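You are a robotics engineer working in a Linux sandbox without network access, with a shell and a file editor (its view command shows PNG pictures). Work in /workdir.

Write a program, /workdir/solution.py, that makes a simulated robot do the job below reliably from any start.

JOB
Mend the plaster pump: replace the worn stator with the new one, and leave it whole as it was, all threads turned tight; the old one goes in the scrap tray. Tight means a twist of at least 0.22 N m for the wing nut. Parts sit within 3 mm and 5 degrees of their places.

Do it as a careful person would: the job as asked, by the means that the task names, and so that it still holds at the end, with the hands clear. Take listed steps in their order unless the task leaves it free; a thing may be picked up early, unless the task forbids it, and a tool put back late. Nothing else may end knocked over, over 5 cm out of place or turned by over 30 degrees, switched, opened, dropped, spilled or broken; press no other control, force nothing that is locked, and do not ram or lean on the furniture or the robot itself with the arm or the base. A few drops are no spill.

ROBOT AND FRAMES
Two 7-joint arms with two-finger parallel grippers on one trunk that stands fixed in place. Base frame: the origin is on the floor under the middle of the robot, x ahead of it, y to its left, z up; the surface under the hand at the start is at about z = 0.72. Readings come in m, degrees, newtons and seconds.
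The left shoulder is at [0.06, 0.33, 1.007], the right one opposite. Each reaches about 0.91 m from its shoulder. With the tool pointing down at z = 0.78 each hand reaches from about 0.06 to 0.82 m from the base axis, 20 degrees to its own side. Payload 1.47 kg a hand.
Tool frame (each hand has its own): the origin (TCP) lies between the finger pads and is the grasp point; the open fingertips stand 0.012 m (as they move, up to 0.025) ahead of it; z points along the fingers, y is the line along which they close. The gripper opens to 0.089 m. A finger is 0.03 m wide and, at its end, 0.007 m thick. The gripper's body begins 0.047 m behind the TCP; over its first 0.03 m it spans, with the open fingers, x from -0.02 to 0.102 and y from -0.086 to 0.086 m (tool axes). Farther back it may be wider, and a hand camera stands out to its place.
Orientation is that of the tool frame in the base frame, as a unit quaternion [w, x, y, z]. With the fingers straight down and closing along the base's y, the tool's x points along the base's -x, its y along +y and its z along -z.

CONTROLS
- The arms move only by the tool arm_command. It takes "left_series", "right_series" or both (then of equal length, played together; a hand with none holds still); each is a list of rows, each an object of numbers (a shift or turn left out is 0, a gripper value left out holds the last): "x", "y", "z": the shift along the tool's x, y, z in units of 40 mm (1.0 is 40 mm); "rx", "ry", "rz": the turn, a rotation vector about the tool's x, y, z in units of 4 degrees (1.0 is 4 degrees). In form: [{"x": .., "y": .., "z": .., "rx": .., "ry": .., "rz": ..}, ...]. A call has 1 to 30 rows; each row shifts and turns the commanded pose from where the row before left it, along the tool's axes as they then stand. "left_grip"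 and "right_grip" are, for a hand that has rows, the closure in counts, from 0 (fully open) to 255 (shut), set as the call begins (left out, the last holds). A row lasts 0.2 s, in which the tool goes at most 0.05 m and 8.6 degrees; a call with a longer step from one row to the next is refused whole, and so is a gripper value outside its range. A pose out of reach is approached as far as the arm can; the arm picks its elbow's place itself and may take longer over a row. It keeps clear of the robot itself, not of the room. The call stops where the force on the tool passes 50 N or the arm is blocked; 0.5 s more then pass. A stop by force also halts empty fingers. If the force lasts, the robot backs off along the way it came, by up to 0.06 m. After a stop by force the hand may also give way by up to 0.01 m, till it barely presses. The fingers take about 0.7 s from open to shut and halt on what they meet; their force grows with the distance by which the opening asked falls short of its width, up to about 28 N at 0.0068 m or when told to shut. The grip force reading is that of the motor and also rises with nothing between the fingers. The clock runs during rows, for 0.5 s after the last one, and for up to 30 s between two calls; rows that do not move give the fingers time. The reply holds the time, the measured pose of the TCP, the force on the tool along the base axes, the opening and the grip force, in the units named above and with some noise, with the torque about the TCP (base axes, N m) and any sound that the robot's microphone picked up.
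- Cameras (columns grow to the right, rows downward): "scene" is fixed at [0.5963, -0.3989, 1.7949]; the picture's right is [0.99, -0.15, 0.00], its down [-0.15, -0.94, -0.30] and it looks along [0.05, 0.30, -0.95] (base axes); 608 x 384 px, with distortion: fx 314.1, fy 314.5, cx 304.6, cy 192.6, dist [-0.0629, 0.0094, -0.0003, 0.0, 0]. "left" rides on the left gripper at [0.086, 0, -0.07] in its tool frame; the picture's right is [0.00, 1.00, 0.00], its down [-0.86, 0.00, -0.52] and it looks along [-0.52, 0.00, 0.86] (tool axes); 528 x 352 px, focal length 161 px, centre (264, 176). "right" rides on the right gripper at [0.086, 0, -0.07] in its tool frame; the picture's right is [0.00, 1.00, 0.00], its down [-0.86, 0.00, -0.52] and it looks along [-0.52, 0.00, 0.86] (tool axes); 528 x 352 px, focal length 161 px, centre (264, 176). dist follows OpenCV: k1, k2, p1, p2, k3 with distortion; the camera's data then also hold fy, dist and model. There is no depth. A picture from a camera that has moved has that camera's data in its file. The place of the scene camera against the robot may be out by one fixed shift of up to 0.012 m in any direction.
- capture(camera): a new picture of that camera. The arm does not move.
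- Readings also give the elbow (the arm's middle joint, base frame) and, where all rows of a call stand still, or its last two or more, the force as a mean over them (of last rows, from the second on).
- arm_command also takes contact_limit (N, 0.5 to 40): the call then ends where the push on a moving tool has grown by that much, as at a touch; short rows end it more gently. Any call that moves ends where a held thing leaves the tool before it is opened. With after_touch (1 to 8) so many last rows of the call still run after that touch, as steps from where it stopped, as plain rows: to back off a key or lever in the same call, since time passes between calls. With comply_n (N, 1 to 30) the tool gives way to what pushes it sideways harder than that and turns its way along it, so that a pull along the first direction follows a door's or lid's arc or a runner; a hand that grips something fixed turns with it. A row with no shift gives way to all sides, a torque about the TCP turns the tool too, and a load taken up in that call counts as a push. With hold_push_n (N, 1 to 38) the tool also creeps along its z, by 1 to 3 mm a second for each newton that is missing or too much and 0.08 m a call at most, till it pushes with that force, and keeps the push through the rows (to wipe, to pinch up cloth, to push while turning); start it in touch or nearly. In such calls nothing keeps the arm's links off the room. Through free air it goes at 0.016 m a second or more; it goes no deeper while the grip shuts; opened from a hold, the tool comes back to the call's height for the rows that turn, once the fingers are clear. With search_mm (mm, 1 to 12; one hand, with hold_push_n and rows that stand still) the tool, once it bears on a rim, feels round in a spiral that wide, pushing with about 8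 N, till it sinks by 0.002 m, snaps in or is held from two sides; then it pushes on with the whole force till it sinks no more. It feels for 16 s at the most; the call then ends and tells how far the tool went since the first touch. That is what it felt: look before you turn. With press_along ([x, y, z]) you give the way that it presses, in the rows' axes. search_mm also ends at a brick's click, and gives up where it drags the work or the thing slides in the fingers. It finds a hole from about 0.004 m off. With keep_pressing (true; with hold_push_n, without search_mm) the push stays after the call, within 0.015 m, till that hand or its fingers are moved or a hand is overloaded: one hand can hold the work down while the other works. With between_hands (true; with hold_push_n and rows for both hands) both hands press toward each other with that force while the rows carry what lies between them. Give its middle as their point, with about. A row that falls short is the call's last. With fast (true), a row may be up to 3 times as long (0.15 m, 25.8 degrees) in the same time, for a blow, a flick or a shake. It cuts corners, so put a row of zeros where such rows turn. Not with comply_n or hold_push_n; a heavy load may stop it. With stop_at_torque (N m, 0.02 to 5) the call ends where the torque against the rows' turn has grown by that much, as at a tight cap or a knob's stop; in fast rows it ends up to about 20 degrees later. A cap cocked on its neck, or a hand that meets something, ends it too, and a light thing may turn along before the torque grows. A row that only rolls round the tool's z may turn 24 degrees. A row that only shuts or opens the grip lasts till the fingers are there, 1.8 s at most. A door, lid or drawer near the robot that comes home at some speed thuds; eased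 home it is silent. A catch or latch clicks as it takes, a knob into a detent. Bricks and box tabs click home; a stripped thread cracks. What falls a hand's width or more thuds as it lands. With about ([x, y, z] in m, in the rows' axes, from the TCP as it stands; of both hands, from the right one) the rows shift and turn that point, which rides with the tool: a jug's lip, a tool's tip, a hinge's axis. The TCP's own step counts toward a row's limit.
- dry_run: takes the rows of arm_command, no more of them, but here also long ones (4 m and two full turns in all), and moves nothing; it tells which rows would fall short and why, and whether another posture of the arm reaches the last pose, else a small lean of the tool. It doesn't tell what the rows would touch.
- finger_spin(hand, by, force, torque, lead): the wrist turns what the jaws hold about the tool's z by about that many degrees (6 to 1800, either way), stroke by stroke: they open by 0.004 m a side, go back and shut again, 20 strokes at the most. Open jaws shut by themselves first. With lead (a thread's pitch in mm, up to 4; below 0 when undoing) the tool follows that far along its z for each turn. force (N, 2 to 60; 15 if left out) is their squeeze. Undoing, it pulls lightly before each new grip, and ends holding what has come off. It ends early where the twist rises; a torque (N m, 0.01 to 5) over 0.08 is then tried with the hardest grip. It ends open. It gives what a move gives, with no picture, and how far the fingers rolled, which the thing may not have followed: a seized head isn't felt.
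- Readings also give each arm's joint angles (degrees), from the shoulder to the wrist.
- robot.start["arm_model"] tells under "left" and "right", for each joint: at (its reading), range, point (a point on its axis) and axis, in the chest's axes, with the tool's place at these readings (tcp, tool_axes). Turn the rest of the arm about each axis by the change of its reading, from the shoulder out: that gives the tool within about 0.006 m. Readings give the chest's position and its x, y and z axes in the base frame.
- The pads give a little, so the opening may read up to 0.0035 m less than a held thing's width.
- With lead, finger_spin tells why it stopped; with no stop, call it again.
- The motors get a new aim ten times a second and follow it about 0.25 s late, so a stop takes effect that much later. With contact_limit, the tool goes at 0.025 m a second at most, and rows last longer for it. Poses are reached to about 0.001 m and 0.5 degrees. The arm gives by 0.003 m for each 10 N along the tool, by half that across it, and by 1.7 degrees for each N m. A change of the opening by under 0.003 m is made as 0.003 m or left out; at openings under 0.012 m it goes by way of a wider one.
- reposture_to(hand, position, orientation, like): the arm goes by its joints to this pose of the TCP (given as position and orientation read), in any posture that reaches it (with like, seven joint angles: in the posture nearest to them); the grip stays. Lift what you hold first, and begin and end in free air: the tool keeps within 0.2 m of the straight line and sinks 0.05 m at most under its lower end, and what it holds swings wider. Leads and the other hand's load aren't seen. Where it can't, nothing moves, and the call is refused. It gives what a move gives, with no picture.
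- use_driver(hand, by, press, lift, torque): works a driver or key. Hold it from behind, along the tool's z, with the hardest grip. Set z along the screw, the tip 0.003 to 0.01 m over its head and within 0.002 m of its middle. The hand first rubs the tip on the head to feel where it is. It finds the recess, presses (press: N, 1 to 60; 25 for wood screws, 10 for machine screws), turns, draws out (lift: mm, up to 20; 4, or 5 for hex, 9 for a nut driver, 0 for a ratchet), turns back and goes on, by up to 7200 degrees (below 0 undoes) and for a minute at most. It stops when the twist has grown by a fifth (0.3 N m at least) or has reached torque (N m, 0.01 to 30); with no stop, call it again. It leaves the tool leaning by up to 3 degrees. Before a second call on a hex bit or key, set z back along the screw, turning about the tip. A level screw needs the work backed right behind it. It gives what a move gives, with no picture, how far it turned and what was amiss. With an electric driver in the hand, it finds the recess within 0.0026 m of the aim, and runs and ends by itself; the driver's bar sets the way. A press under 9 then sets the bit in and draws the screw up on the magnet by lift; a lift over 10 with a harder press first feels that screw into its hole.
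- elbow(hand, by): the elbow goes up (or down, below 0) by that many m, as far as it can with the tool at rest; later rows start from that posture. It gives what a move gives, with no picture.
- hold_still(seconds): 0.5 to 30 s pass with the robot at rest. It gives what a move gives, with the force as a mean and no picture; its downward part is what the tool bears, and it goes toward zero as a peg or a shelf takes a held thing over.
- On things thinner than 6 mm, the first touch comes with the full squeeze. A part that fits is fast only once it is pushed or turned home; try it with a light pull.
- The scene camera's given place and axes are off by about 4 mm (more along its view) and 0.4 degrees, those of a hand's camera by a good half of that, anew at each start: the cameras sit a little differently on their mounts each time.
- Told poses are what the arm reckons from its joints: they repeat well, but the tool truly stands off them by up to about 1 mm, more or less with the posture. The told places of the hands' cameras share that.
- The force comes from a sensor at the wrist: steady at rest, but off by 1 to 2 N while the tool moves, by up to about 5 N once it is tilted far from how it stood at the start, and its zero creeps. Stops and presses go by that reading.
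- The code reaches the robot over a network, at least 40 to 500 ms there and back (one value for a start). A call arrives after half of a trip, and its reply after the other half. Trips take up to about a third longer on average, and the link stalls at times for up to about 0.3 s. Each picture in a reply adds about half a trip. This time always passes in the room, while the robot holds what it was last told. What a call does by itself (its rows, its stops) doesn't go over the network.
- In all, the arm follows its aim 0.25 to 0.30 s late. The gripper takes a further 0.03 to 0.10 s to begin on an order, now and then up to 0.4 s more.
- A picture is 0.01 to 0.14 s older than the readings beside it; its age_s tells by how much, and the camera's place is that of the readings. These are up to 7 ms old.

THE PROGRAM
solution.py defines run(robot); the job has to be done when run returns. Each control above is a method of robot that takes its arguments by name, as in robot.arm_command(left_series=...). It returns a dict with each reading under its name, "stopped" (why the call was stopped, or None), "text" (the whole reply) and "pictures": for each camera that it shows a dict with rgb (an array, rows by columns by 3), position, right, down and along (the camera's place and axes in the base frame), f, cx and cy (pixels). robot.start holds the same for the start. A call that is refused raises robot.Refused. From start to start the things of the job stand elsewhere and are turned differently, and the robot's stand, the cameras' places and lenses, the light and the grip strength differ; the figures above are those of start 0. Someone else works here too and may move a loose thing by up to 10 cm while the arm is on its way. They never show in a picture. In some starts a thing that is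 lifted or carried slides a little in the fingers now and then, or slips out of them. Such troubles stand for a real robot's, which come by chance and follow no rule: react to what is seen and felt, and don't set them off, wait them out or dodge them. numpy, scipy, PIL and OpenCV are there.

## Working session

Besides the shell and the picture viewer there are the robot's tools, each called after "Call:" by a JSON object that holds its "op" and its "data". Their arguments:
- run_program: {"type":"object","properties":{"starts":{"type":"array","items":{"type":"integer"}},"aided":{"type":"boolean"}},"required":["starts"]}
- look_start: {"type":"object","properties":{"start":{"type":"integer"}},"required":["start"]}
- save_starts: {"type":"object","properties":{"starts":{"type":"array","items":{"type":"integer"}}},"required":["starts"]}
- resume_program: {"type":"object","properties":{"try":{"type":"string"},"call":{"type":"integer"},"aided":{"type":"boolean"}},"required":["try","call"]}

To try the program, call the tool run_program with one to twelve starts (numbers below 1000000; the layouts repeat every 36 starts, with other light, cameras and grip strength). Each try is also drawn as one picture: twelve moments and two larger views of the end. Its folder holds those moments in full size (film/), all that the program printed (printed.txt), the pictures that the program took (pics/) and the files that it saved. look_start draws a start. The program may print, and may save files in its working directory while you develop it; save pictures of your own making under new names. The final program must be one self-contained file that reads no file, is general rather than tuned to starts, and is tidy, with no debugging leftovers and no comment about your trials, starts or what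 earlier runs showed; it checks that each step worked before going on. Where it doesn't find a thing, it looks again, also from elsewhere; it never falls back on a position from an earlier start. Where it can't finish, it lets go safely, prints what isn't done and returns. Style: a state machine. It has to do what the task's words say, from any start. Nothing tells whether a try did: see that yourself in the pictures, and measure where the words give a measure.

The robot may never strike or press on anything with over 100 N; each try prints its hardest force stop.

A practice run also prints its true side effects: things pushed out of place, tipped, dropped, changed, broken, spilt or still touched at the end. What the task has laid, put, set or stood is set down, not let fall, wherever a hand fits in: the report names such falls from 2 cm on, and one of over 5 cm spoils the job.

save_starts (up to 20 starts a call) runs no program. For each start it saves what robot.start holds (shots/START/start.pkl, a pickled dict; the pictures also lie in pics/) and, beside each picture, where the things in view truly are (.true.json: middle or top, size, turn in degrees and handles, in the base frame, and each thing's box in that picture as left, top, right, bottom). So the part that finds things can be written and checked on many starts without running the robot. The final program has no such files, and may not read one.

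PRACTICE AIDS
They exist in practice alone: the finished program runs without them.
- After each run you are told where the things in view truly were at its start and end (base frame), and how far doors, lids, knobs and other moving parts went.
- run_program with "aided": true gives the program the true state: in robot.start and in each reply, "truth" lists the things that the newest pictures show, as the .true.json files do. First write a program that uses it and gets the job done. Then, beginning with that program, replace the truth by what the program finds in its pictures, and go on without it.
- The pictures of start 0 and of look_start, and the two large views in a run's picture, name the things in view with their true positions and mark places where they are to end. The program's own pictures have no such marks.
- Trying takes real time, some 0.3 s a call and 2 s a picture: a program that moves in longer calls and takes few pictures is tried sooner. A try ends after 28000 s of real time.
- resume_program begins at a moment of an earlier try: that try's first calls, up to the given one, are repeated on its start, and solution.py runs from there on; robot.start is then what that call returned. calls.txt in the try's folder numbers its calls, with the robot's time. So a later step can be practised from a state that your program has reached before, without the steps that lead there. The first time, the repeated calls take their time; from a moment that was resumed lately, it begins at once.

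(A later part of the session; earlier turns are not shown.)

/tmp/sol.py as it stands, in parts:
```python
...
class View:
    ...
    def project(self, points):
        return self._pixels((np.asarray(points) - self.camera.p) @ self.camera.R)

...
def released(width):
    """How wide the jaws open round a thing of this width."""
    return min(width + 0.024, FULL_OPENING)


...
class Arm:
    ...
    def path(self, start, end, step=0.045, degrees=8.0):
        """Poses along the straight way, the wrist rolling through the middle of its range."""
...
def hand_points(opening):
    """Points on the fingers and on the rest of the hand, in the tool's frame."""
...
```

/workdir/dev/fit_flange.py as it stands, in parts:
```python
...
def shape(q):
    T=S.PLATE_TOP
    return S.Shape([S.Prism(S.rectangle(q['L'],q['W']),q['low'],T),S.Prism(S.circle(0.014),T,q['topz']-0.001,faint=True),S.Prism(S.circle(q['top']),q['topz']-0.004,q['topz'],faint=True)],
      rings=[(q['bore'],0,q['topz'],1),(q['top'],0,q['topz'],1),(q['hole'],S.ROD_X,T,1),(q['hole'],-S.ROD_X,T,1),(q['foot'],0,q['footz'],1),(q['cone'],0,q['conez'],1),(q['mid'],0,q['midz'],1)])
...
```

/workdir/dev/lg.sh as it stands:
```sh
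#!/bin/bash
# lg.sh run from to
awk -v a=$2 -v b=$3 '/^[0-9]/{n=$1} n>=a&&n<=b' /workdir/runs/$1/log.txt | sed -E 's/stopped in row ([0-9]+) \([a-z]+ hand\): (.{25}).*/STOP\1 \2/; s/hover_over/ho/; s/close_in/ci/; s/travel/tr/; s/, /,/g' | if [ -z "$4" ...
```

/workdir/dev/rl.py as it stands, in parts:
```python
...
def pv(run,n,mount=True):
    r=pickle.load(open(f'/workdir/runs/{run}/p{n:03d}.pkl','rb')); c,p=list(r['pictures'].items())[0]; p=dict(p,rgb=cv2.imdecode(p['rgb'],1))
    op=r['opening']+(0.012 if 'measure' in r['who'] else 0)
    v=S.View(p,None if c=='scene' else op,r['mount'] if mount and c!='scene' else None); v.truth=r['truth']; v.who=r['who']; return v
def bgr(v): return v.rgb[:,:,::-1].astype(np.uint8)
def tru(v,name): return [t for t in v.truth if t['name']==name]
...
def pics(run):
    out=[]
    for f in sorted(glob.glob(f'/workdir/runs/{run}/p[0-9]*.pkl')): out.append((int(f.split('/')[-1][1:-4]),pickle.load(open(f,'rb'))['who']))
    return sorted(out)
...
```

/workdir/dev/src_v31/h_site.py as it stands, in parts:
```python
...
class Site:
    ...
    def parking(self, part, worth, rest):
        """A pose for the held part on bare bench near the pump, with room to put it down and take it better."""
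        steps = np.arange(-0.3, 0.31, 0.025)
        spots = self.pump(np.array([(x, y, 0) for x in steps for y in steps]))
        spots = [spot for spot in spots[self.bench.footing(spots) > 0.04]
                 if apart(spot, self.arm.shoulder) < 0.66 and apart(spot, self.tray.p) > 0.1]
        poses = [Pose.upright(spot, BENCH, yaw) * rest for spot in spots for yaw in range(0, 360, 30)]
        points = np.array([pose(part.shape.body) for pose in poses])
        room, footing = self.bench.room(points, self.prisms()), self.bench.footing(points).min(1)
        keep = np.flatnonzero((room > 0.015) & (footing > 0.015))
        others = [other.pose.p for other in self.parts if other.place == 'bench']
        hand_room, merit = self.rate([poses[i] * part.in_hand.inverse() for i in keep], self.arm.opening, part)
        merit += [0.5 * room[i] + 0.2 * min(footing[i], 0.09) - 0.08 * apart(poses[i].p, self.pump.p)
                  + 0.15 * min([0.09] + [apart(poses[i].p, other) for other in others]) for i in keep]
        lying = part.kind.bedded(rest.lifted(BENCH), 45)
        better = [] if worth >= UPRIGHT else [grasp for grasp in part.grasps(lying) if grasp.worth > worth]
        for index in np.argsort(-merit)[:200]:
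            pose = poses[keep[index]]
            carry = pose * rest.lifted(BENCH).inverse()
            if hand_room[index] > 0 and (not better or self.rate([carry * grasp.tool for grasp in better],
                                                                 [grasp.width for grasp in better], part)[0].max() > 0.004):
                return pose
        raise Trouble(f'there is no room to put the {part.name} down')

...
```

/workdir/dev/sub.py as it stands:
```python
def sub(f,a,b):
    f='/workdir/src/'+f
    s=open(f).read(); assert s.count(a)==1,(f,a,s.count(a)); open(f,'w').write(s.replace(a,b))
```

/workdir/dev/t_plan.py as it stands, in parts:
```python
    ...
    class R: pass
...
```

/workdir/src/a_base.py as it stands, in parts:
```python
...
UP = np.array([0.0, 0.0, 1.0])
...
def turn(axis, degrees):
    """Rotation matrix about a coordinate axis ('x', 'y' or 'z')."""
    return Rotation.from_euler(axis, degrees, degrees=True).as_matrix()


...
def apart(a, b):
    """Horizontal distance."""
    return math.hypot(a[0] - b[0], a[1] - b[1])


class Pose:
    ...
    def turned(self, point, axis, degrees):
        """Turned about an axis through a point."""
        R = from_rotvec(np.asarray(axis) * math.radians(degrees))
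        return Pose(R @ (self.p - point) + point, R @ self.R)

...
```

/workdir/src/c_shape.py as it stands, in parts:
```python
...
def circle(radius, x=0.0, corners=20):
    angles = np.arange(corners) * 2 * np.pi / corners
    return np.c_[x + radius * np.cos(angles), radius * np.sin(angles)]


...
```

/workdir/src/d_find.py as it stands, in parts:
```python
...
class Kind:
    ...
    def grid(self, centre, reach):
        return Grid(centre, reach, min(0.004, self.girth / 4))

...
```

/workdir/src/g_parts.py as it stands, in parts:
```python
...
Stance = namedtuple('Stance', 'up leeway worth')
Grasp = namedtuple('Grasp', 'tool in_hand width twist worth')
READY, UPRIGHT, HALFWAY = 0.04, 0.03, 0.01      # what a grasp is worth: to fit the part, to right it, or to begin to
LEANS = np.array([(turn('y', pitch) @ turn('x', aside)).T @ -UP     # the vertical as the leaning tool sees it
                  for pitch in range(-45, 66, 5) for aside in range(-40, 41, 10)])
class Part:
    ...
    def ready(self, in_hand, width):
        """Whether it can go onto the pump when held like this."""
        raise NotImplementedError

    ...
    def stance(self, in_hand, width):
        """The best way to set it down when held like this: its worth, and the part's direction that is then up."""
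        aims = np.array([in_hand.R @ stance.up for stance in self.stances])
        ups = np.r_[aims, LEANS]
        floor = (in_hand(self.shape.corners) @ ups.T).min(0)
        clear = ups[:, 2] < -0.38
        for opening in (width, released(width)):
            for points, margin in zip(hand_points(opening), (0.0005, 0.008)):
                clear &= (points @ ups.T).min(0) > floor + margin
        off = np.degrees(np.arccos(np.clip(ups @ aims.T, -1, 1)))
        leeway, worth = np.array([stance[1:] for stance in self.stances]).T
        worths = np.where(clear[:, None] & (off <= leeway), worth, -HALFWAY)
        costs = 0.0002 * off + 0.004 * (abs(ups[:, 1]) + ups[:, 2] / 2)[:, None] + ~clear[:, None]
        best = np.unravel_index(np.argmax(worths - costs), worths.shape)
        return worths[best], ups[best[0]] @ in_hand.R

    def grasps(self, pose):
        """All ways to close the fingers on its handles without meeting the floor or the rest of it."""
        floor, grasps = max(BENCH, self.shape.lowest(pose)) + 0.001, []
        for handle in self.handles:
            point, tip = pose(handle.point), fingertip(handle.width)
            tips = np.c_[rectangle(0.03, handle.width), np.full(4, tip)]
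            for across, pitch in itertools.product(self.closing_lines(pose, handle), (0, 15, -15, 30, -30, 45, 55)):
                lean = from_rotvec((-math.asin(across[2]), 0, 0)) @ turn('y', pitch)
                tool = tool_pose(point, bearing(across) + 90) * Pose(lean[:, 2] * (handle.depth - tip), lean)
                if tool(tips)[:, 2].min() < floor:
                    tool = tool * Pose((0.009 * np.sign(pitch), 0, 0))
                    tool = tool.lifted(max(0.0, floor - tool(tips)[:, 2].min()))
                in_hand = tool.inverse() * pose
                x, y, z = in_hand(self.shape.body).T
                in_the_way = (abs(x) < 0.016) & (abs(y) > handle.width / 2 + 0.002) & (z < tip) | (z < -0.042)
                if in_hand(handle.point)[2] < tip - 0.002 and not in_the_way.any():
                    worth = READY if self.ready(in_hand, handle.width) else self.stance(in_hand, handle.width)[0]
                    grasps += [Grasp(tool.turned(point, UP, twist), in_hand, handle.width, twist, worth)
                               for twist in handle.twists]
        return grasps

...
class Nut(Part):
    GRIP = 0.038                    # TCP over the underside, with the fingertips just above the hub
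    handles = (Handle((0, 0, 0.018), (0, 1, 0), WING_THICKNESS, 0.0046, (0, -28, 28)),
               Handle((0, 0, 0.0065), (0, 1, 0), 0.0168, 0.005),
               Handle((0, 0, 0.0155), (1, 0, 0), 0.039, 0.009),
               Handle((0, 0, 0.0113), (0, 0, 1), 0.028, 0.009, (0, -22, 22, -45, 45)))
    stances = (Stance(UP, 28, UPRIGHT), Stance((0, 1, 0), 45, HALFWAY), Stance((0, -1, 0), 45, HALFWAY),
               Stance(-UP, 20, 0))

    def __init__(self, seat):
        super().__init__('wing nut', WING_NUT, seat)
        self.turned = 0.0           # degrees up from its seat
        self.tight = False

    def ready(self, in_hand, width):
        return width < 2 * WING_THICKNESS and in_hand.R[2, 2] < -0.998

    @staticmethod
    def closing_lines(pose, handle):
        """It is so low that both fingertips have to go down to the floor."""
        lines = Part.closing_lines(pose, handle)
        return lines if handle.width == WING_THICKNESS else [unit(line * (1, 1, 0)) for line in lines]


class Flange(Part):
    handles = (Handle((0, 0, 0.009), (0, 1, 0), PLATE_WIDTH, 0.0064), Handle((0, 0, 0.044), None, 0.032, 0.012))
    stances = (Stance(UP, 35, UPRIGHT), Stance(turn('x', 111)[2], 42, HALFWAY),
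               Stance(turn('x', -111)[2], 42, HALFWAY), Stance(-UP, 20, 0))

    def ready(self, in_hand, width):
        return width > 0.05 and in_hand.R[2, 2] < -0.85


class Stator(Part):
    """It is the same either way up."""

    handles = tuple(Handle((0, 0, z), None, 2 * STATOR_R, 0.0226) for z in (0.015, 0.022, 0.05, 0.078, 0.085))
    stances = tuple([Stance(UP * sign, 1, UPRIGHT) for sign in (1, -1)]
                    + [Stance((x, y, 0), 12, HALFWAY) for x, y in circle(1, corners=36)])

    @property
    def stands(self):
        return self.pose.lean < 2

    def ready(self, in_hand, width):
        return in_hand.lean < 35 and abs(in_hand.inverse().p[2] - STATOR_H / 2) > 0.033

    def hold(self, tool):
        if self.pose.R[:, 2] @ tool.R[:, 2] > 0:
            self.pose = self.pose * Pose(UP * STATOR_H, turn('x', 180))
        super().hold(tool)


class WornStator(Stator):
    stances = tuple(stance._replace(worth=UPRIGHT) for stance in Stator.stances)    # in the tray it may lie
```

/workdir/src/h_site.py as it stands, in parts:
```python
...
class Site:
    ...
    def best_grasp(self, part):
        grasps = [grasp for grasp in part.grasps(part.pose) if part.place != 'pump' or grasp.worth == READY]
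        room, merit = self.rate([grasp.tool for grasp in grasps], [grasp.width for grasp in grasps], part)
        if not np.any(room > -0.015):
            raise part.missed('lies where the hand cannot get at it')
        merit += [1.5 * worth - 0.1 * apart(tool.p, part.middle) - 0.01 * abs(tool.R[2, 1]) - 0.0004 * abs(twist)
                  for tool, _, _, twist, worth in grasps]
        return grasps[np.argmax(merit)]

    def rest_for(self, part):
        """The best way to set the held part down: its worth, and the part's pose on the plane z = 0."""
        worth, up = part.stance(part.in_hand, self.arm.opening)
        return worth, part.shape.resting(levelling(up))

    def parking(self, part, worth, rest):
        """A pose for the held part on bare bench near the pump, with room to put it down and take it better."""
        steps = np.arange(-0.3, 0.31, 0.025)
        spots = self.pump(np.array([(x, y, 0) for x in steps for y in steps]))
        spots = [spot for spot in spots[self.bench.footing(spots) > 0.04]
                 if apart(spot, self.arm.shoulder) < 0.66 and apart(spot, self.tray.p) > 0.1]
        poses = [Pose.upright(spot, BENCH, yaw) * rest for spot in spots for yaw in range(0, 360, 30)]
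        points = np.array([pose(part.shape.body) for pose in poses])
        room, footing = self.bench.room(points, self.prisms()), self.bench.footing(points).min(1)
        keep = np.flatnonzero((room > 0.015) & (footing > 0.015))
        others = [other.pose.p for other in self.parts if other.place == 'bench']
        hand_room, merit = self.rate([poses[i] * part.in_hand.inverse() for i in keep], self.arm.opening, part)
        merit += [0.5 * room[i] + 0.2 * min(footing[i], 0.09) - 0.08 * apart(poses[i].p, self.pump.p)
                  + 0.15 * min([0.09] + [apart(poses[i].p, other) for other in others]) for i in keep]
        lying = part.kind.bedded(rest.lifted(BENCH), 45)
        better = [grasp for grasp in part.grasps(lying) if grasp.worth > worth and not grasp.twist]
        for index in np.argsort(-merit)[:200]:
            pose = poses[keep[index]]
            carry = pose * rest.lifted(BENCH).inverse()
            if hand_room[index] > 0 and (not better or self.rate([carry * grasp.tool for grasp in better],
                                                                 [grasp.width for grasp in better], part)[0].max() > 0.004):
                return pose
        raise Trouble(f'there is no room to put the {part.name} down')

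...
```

```bash
cd /workdir/dev; python3 - <<'E'
from sub import sub
sub('g_parts.py','''Grasp = namedtuple('Grasp', 'tool in_hand width twist worth')
READY, UPRIGHT, HALFWAY = 0.04, 0.03, 0.01      # what a grasp is worth: to fit the part, to right it, or to begin to
''','''Grasp = namedtuple('Grasp', 'tool in_hand width worth cost')
AWKWARD, HALFWAY, UPRIGHT, READY = 1, 2, 3, 4       # worths: how near a stance or a grasp brings a part to its seat
''')
sub('g_parts.py','''        """The best way to set it down when held like this: its worth, and the part's direction that is then up."""
        aims = np.array([in_hand.R @ stance.up for stance in self.stances])
        ups = np.r_[aims, LEANS]
        floor = (in_hand(self.shape.corners) @ ups.T).min(0)
        clear = ups[:, 2] < -0.38
        for opening in (width, released(width)):
            for points, margin in zip(hand_points(opening), (0.0005, 0.008)):
                clear &= (points @ ups.T).min(0) > floor + margin
        off = np.degrees(np.arccos(np.clip(ups @ aims.T, -1, 1)))
        leeway, worth = np.array([stance[1:] for stance in self.stances]).T
        worths = np.where(clear[:, None] & (off <= leeway), worth, -HALFWAY)
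        costs = 0.0002 * off + 0.004 * (abs(ups[:, 1]) + ups[:, 2] / 2)[:, None] + ~clear[:, None]
        best = np.unravel_index(np.argmax(worths - costs), worths.shape)
        return worths[best], ups[best[0]] @ in_hand.R
''','''        """The best way to set it down when held like this: worth, cost, and the part's direction that is then up."""
        aims = np.array([in_hand.R @ stance.up for stance in self.stances])
        ups = np.r_[aims, LEANS]
        fingers, body = (np.min([(hand_points(opening)[k] @ ups.T).min(0) for opening in (width, released(width))], 0)
                         for k in (0, 1))
        fall = np.maximum((in_hand(self.shape.corners) @ ups.T).min(0) - np.minimum(fingers, body - 0.008), 0)[:, None]
        lean = np.degrees(np.arccos(np.clip(-ups[:, 2:], -1, 1)))
        off = np.degrees(np.arccos(np.clip(ups @ aims.T, -1, 1)))
        leeway, worth = np.array([stance[1:] for stance in self.stances]).T
        worths = np.where((off <= leeway) & (lean < 67) & (fall < np.where(worth < UPRIGHT, 0.008, 0.001)), worth, -1)
        costs = 0.0002 * off + 0.004 * abs(ups[:, 1:2]) + 4e-6 * np.maximum(lean - 10, 0) ** 2 + 2 * fall
        best = np.unravel_index(np.argmax(worths - costs), worths.shape)
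        return worths[best], costs[best], ups[best[0]] @ in_hand.R
''')
sub('g_parts.py','''                    worth = READY if self.ready(in_hand, handle.width) else self.stance(in_hand, handle.width)[0]
                    grasps += [Grasp(tool.turned(point, UP, twist), in_hand, handle.width, twist, worth)
                               for twist in handle.twists]
''','''                    worth, cost = (READY, 0) if self.ready(in_hand, handle.width) else self.stance(in_hand, handle.width)[:2]
                    grasps += [Grasp(tool.turned(point, UP, twist), in_hand, handle.width, worth, cost + 0.0005 * abs(twist))
                               for twist in handle.twists]
''')
sub('g_parts.py','''    stances = (Stance(UP, 28, UPRIGHT), Stance((0, 1, 0), 45, HALFWAY), Stance((0, -1, 0), 45, HALFWAY),
               Stance(-UP, 20, 0))
''','''    stances = [Stance(turn('x', tilt * sign)[2], leeway, worth) for sign in (1, -1)
               for tilt, leeway, worth in ((0, 28, UPRIGHT), (80, 28, HALFWAY), (125, 30, AWKWARD), (180, 20, 0))]
''')
sub('g_parts.py','''    stances = (Stance(UP, 35, UPRIGHT), Stance(turn('x', 111)[2], 42, HALFWAY),
               Stance(turn('x', -111)[2], 42, HALFWAY), Stance(-UP, 20, 0))
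''','''    stances = [Stance(turn('x', tilt * sign)[2], leeway, worth) for sign in (1, -1)
               for tilt, leeway, worth in ((0, 35, UPRIGHT), (111, 42, HALFWAY), (180, 20, 0))]
''')
sub('g_parts.py','''    stances = tuple([Stance(UP * sign, 1, UPRIGHT) for sign in (1, -1)]
                    + [Stance((x, y, 0), 12, HALFWAY) for x, y in circle(1, corners=36)])
''','''    stances = ([Stance(UP * sign, 1, UPRIGHT) for sign in (1, -1)]
               + [Stance((x, y, 0), 12, HALFWAY) for x, y in circle(1, corners=36)])
''')
sub('g_parts.py','''    stances = tuple(stance._replace(worth=UPRIGHT) for stance in Stator.stances)    # in''','''    stances = [stance._replace(worth=UPRIGHT) for stance in Stator.stances]     # in''')
sub('h_site.py','''        merit += [1.5 * worth - 0.1 * apart(tool.p, part.middle) - 0.01 * abs(tool.R[2, 1]) - 0.0004 * abs(twist)
                  for tool, _, _, twist, worth in grasps]
''','''        merit += [0.03 * worth - cost - 0.1 * apart(tool.p, part.middle) - 0.01 * abs(tool.R[2, 1])
                  for tool, _, _, worth, cost in grasps]
''')
sub('h_site.py','''        worth, up = part.stance(''','''        worth, _, up = part.stance(''')
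sub('h_site.py','''if grasp.worth > worth and not grasp.twist]
''','''if grasp.worth > worth]
        least = min((grasp.cost for grasp in better), default=0)
        better = [grasp for grasp in better if grasp.cost < least + 0.01]
''')
E
time python3 t_plan.py 019_start13 | sed 's/worth //'
```

```text
nominal wing nut tilt 0: w 0.004 4.00 lean 0 roll -28 room 16 tcp [ 0  0 38] -> 3.00 at [ 0.05 -0.12] tilt 0 lean 0 side 0 roll -97 1.0s
nominal wing nut tilt 0: w 0.004 4.00 lean 0 roll -18 room 16 tcp [ 0  0 38] -> 3.00 at [-0.02 -0.17] tilt 0 lean 0 side 0 roll 20 0.9s
nominal flange tilt 0: w 0.062 4.00 lean 0 roll -63 room 24 tcp [ 0  0 23] -> 3.00 at [ 0.12 -0.17] tilt 0 lean 0 side -0 roll 2 0.6s
nominal worn stator tilt 0: w 0.050 4.00 lean 15 roll -48 room 13 tcp [ 0  0 85] -> 3.00 at [-0.23  0.1 ] tilt 0 lean 15 side -0 roll 6 0.9s
nominal new stator tilt 0: w 0.050 4.00 lean 15 roll -3 room 23 tcp [ 0  0 85] -> 3.00 at [-0.13 -0.2 ] tilt 0 lean 15 side -0 roll -50 0.9s
y0 wing nut tilt 90: w 0.039 3.00 lean 0 roll -96 room 18 tcp [ 0 16 16] -> 3.00 at [ 0.27 -0.25] tilt 25 lean 65 side 0 roll -75 0.5s
y0 wing nut tilt 0: w 0.004 4.00 lean 0 roll 17 room 30 tcp [ 0  0 38] 0.0s
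y100 wing nut tilt 90: w 0.028 2.00 lean 0 roll -87 room 19 tcp [ 0 17 11] -> 2.00 at [-0.14  0.08] tilt 90 lean 0 side 0 roll 57 0.8s
y100 wing nut tilt 90: w 0.039 3.00 lean 45 roll -33 room 12 tcp [ 0 20 20] -> 3.00 at [-0.07 -0.13] tilt 20 lean 25 side 0 roll -77 0.7s
y100 wing nut tilt 0: w 0.004 4.00 lean 0 roll 11 room 10 tcp [ 0  0 38] 0.0s
y220 wing nut tilt 90: w 0.039 3.00 lean 45 roll -58 room 17 tcp [ 0 20 20] -> 3.00 at [-0.07 -0.13] tilt 20 lean 25 side -0 roll -77 0.7s
y220 wing nut tilt 0: w 0.004 4.00 lean 0 roll 11 room 10 tcp [ 0  0 38] 0.0s
y0 wing nut tilt 180: w 0.039 1.00 lean 15 roll -96 room 23 tcp [ 0  5 -5] -> 1.00 at [ 0.05 -0.13] tilt 155 lean 40 side 0 roll -37 0.6s
y0 wing nut tilt 180: w 0.017 1.00 lean 15 roll 54 room 22 tcp [ -5   0 -12] -> 1.00 at [-0.04 -0.1 ] tilt 147 lean 30 side 30 roll -144 0.7s
y0 wing nut tilt 120: w 0.039 2.00 lean 0 roll -66 room 4 tcp [ 0 16  6] -> 2.00 at [ 0.26 -0.18] tilt 105 lean 15 side -0 roll -80 0.8s
y0 wing nut tilt 90: w 0.039 3.00 lean 0 roll 99 room 12 tcp [ 0 16 16] -> 3.00 at [ 0.27 -0.25] tilt 25 lean 65 side -0 roll -75 0.5s
y100 wing nut tilt 180: w 0.017 1.00 lean 0 roll -87 room 29 tcp [  0   0 -13] -> 1.00 at [-0.07 -0.12] tilt 150 lean 30 side 30 roll -116 0.7s
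y100 wing nut tilt 180: w 0.039 1.00 lean 15 roll -29 room -5 tcp [ 0 -5 -5] -> 1.00 at [ 0.05 -0.12] tilt 155 lean 10 side -0 roll -68 0.6s
y100 wing nut tilt 180: w 0.039 1.00 lean 15 roll -66 room 23 tcp [ 0  5 -5] -> 1.00 at [ 0.05 -0.13] tilt 155 lean 10 side 0 roll 142 0.7s
y100 wing nut tilt 180: w 0.017 1.00 lean 15 roll 54 room 22 tcp [  5   0 -12] -> 1.00 at [-0.04 -0.1 ] tilt 147 lean 30 side 30 roll -144 0.7s
y220 wing nut tilt 180: w 0.039 1.00 lean 30 roll -57 room 21 tcp [ 0  0 -6] -> 1.00 at [ 0.04 -0.13] tilt 145 lean 5 side 0 roll 143 0.7s
y220 wing nut tilt 120: w 0.039 2.00 lean 0 roll -37 room 17 tcp [ 0 16  6] -> 2.00 at [ 0.04 -0.12] tilt 105 lean 15 side 0 roll -67 0.6s
y220 wing nut tilt 120: w 0.039 2.00 lean 30 roll 113 room 18 tcp [ 0 20  4] -> 2.00 at [ 0.06 -0.13] tilt 80 lean 10 side -0 roll -66 0.8s
y220 wing nut tilt 90: w 0.039 3.00 lean 45 roll -68 room 8 tcp [ 0 20 20] -> 3.00 at [-0.07 -0.13] tilt 20 lean 25 side 0 roll -77 0.7s
y0 flange tilt 111: w 0.032 3.00 lean 47 roll 100 room 31 tcp [ 4 14 41] -> 3.00 at [ 0.15 -0.19] tilt 32 lean 35 side -0 roll 51 0.5s
y0 flange tilt 0: w 0.062 4.00 lean 0 roll -24 room 40 tcp [ 0  0 23] 0.1s
y100 flange tilt 111: w 0.032 3.00 lean 15 roll 12 room 34 tcp [ 0 12 43] -> 3.00 at [ 0.14 -0.15] tilt 31 lean 65 side -0 roll -58 0.5s
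y100 flange tilt 0: w 0.062 4.00 lean 0 roll 32 room 18 tcp [ 0  0 23] 0.1s
y220 flange tilt 111: w 0.032 3.00 lean 47 roll -55 room 18 tcp [-4 14 41] -> 3.00 at [ 0.14 -0.19] tilt 32 lean 35 side 0 roll 80 0.5s
y220 flange tilt 0: w 0.062 4.00 lean 0 roll -24 room 40 tcp [ 0  0 23] 0.1s
y0 flange tilt 180: w 0.062 2.00 lean 0 roll 2 room 38 tcp [ 0  0 -5] -> 2.00 at [ 0.14 -0.17] tilt 150 lean 30 side 30 roll 2 0.5s
y0 flange tilt 180: w 0.062 2.00 lean 0 roll 4 room 40 tcp [ 0  0 -5] -> 2.00 at [ 0.14 -0.17] tilt 150 lean 30 side 30 roll 2 0.5s
y0 flange tilt 180: w 0.062 2.00 lean 0 roll 4 room 40 tcp [ 0  0 -5] -> 2.00 at [ 0.14 -0.17] tilt 150 lean 30 side 30 roll 2 0.5s
y0 flange tilt 180: w 0.062 2.00 lean 0 roll 4 room 40 tcp [ 0  0 -5] -> 2.00 at [ 0.14 -0.17] tilt 150 lean 30 side 30 roll 2 0.5s
y100 flange tilt 180: w 0.062 2.00 lean 0 roll -78 room 40 tcp [ 0  0 -5] -> 2.00 at [ 0.14 -0.17] tilt 150 lean 30 side 30 roll 2 0.5s
y100 flange tilt 180: w 0.062 2.00 lean 0 roll 4 room 40 tcp [ 0  0 -5] -> 2.00 at [ 0.14 -0.17] tilt 150 lean 30 side 30 roll 2 0.5s
y100 flange tilt 180: w 0.062 2.00 lean 0 roll 4 room 40 tcp [ 0  0 -5] -> 2.00 at [ 0.14 -0.17] tilt 150 lean 30 side 30 roll 2 0.5s
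y100 flange tilt 180: w 0.062 2.00 lean 0 roll 4 room 40 tcp [ 0  0 -5] -> 2.00 at [ 0.14 -0.17] tilt 150 lean 30 side 30 roll 2 0.5s
y220 flange tilt 180: w 0.062 2.00 lean 0 roll 42 room 39 tcp [ 0  0 -5] -> 2.00 at [ 0.14 -0.17] tilt 150 lean 30 side 30 roll 2 0.5s
y220 flange tilt 180: w 0.062 2.00 lean 0 roll 4 room 40 tcp [ 0  0 -5] -> 2.00 at [ 0.14 -0.17] tilt 150 lean 30 side 30 roll 2 0.5s
y220 flange tilt 180: w 0.062 2.00 lean 0 roll 4 room 40 tcp [ 0  0 -5] -> 2.00 at [ 0.14 -0.17] tilt 150 lean 30 side 30 roll 2 0.5s
y220 flange tilt 180: w 0.062 2.00 lean 0 roll 4 room 40 tcp [ 0  0 -5] -> 2.00 at [ 0.14 -0.17] tilt 150 lean 30 side 30 roll 2 0.5s
y0 new stator tilt 90: w 0.050 3.00 lean 33 roll -22 room 23 tcp [-9  1 23] -> 3.00 at [-0.2  -0.23] tilt 0 lean 60 side 0 roll -74 0.9s
y0 new stator tilt 0: w 0.050 4.00 lean 0 roll -0 room 40 tcp [ 0  0 85] 0.2s
y100 new stator tilt 90: w 0.050 3.00 lean 30 roll 84 room 29 tcp [-4  0 23] -> 3.00 at [-0.1 -0.2] tilt 0 lean 60 side 0 roll -76 0.9s
y100 new stator tilt 0: w 0.050 4.00 lean 0 roll -2 room 39 tcp [ 0  0 85] 0.2s
y220 new stator tilt 90: w 0.050 3.00 lean 33 roll 21 room 16 tcp [-9  1 77] -> 3.00 at [-0.1 -0.2] tilt 0 lean 60 side 0 roll -32 0.9s
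y220 new stator tilt 0: w 0.050 4.00 lean 0 roll -2 room 39 tcp [ 0  0 85] 0.2s
y0 worn stator tilt 90: w 0.050 3.00 lean 0 roll -39 room 21 tcp [ 0  0 50] -> 3.00 at [ 0.2  -0.24] tilt 90 lean 0 side -0 roll -16 0.6s
y100 worn stator tilt 90: w 0.050 3.00 lean 0 roll -119 room 21 tcp [ 0  0 50] -> 3.00 at [-0.18  0.09] tilt 90 lean 0 side 0 roll -99 0.6s
y220 worn stator tilt 90: w 0.050 3.00 lean 0 roll 1 room 34 tcp [ 0  0 50] -> 3.00 at [-0.18  0.09] tilt 90 lean 0 side 0 roll -99 0.6s
real	0m29.033s
user	0m44.567s
sys	0m0.308s
```

```bash
cd /workdir/dev; python3 - <<'E'
from sub import sub
sub('g_parts.py','(125, 30, AWKWARD)','(125, 22, AWKWARD)')
sub('g_parts.py','(111, 42, HALFWAY)','(111, 33, HALFWAY)')
E
python3 - <<'E'
import sys; sys.path.insert(0,'/workdir/dev')
from rl import *
ims=[]
for run in ['020_start18','020_start19','020_start20','020_start21','020_start22','020_start24','021_start26','021_start30','021_start31']:
    P=[n for n,w in pics(run) if w.startswith('scrap')]
    for n in (P[0],P[-1]):
        v=pv(run,n); T=tru(v,'worn stator')
        if not T: continue
        c=v.project(np.array(T[0]['centre'])).astype(int); x=np.clip(c[0],75,452);y=np.clip(c[1],75,276)
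        a=bgr(v)[y-75:y+75,x-75:x+75]; m=np.dstack([v.dull,v.warm,v.orange])[y-75:y+75,x-75:x+75].astype(np.uint8)*255
        ims.append(np.hstack([a,m]))
cv2.imwrite('/tmp/a.png',grid(ims,6))
E
grep -n '!!!' ../runs/021_start26/log.txt | head -20
```

```text
156:!!! scrap_stator: the part slipped out of the fingers
175:!!! inject worn stator 10 17
178:!!! scrap_stator: the part slipped out of the fingers
224:!!! inject new stator 9 14
227:!!! fit_stator: the part slipped out of the fingers
249:!!! retrieve: the fingers met something on the way to the new stator
263:!!! retrieve: the arm does not get there
275:!!! retrieve: the arm was stopped (stopped in row 9 (left hand): the force on the tool passed its limit at 50 N (the readings are from after the stop); the commanded pose is now the measured one)
323:!!! retrieve: the arm does not get there
334:!!! recover: the arm does not get there
336:!!! unwind: it found no way there; nothing moved
340:!!! recover: the arm does not get there
343:!!! unwind: it found no way there; nothing moved
347:!!! recover: the arm does not get there
350:!!! unwind: it found no way there; nothing moved
354:!!! recover: the arm does not get there
356:!!! unwind: it found no way there; nothing moved
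360:!!! recover: the arm does not get there
361:!!! not done: new stator fitted, flange on, nuts tightTraceback (most recent call last):
  File "<stdin>", line 6, in <module>
IndexError: list index out of range
```

View /tmp/a.png

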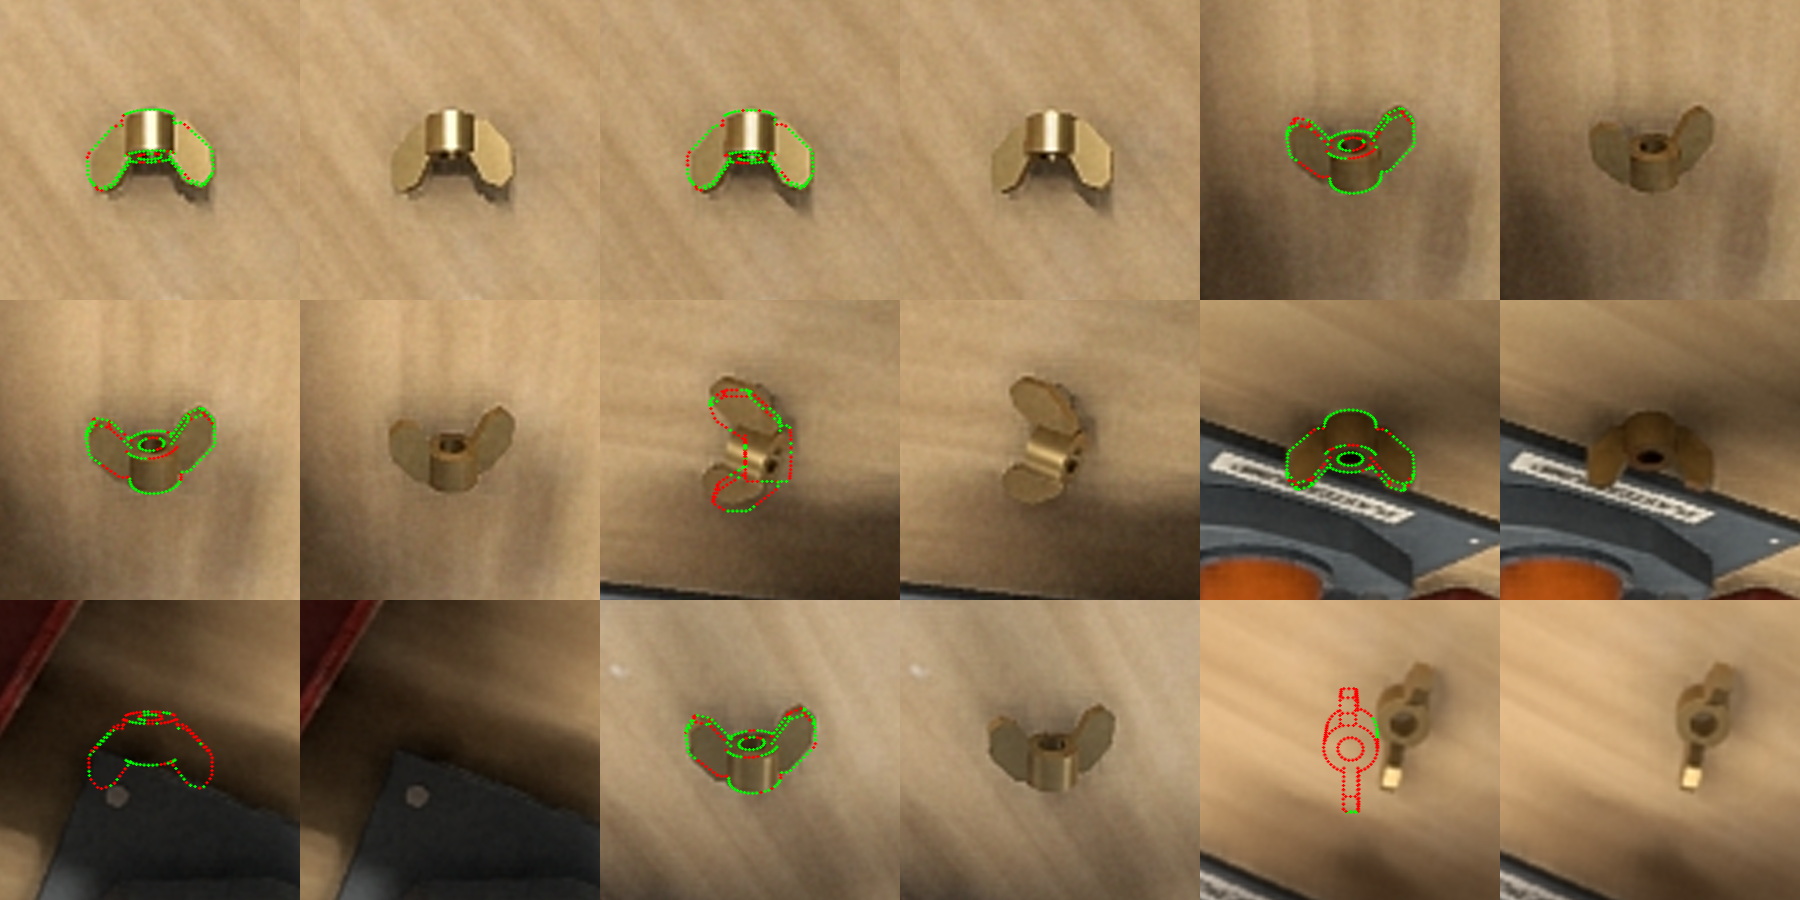

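```bash
cd /workdir/dev; python3 - <<'E'
import sys; sys.path.insert(0,'/workdir/dev')
from rl import *
ims=[]
for run in ['020_start18','020_start19','020_start20','020_start21','020_start22','020_start24','021_start26','021_start30','021_start31']:
    P=[n for n,w in pics(run) if w.startswith('scrap')]
    for n in P[:1]+P[-1:]:
        v=pv(run,n); T=tru(v,'worn stator')
        if not T: continue
        c=v.project(np.array(T[0]['centre'])).astype(int); x=np.clip(c[0],75,452);y=np.clip(c[1],75,276)
        a=bgr(v)[y-75:y+75,x-75:x+75]; m=np.dstack([v.dull,v.warm,v.orange])[y-75:y+75,x-75:x+75].astype(np.uint8)*255
        ims.append(np.hstack([a,m]))
cv2.imwrite('/tmp/a.png',grid(ims,4))
E
./lg.sh 021_start26 100 280 | grep -v PIC | cut -c1-200 | awk 'NR%1==0' | grep -E '#|!!!|STOP' | head -40
```

```text
      # {'worn ': [([0.616,0.216,0.796],0.0,0)]}
      # {'worn ': [([0.616,0.216,0.824],0.0,0)]}
106 t281 scrap_stator/tr r17 [0.6159,0.2176,0.9675] h-15.2 l15 F [-0.5,-0.3,0.1] T0.01 o0.0000  STOP4 the held thing left the t
      # {'worn ': [([0.615,0.215,0.796],0.0,0)]}
!!! scrap_stator: the part slipped out of the fingers
      # {'worn ': [([0.615,0.216,0.796],1.0,0)]}
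      # {'worn ': [([0.615,0.216,0.826],1.0,0)]}
!!! inject worn stator 10 17
      # {'worn ': [([0.489,0.267,0.77],-92.0,0)],'worm ': [([0.374,0.253,0.724],-4.0,None)]}
!!! scrap_stator: the part slipped out of the fingers
      # {'worn ': [([0.49,0.267,0.77],-92.0,0)]}
      # {'worn ': [([0.489,0.267,0.8],-92.0,0)]}
      # {'worn ': [([0.374,0.256,0.873],160.0,0)]}
      # {'worn ': [([0.374,0.255,0.817],160.0,0)]}
      # {'worn ': [([0.374,0.256,0.817],160.0,0)]}
      # {'worn ': [([0.374,0.254,0.803],160.0,0)]}
      # {'worn ': [([0.375,0.253,0.803],160.0,0)]}
147 t389 scrap_stator/put_down/feel r28 [0.3761,0.2537,0.8095] h-8.3 l0 F [-0.9,0.5,-2.3] T0.00 o0.0486  STOP18 the force on the tool cha
      # {'worn ': [([0.374,0.254,0.774],160.0,0)]}
      # {'new s': [([0.656,0.032,0.77],135.0,0)]}
      # {'new s': [([0.656,0.032,0.8],135.0,0)]}
!!! inject new stator 9 14
      # {'new s': [([0.694,0.065,0.745],1.0,90)]}
!!! fit_stator: the part slipped out of the fingers
180 t472 retrieve/pick/ci r12 [0.6954,0.1249,0.8014] h-89.1 l30 F [5.0,-0.2,-1.0] T-0.45 o0.0737  STOP3 the force on the tool cha
!!! retrieve: the fingers met something on the way to the new stator
!!! retrieve: the arm does not get there
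194 t513 unwind/feel r30 [0.6759,0.1166,0.8096] h-90.1 l32 F [-0.8,-0.2,0.7] T0.05 o0.0889  STOP4 the force on the tool cha
204 t548 retrieve/pick/ci/tr r9 [0.7018,0.1358,0.8404] h-89.6 l52 F [0.1,-0.4,0.9] T0.00 o0.0889  STOP9 the force on the tool pas
!!! retrieve: the arm was stopped (STOP9 the force on the tool pas
      # {'new s': [([0.694,0.065,0.744],1.0,90)]}
      # {'new s': [([0.694,0.065,0.775],1.0,90)]}
      # {'new s': [([0.64,0.065,0.789],17.0,90)]}
      # {'new s': [([0.64,0.066,0.776],17.0,90)]}
      # {'new s': [([0.639,0.064,0.774],17.0,90)]}
225 t604 retrieve/park/put_down/feel r28 [0.6316,0.0938,0.7442] h-72.8 l0 F [-0.4,0.0,-3.0] T-0.01 o0.0479  STOP16 the force on the tool cha
      # {'new s': [([0.639,0.065,0.744],17.0,90)]}
      # {'new s': [([0.639,0.065,0.774],17.0,90)]}
      # {'new s': [([0.639,0.04,0.876],77.0,138)]}
!!! retrieve: the arm does not get there
```

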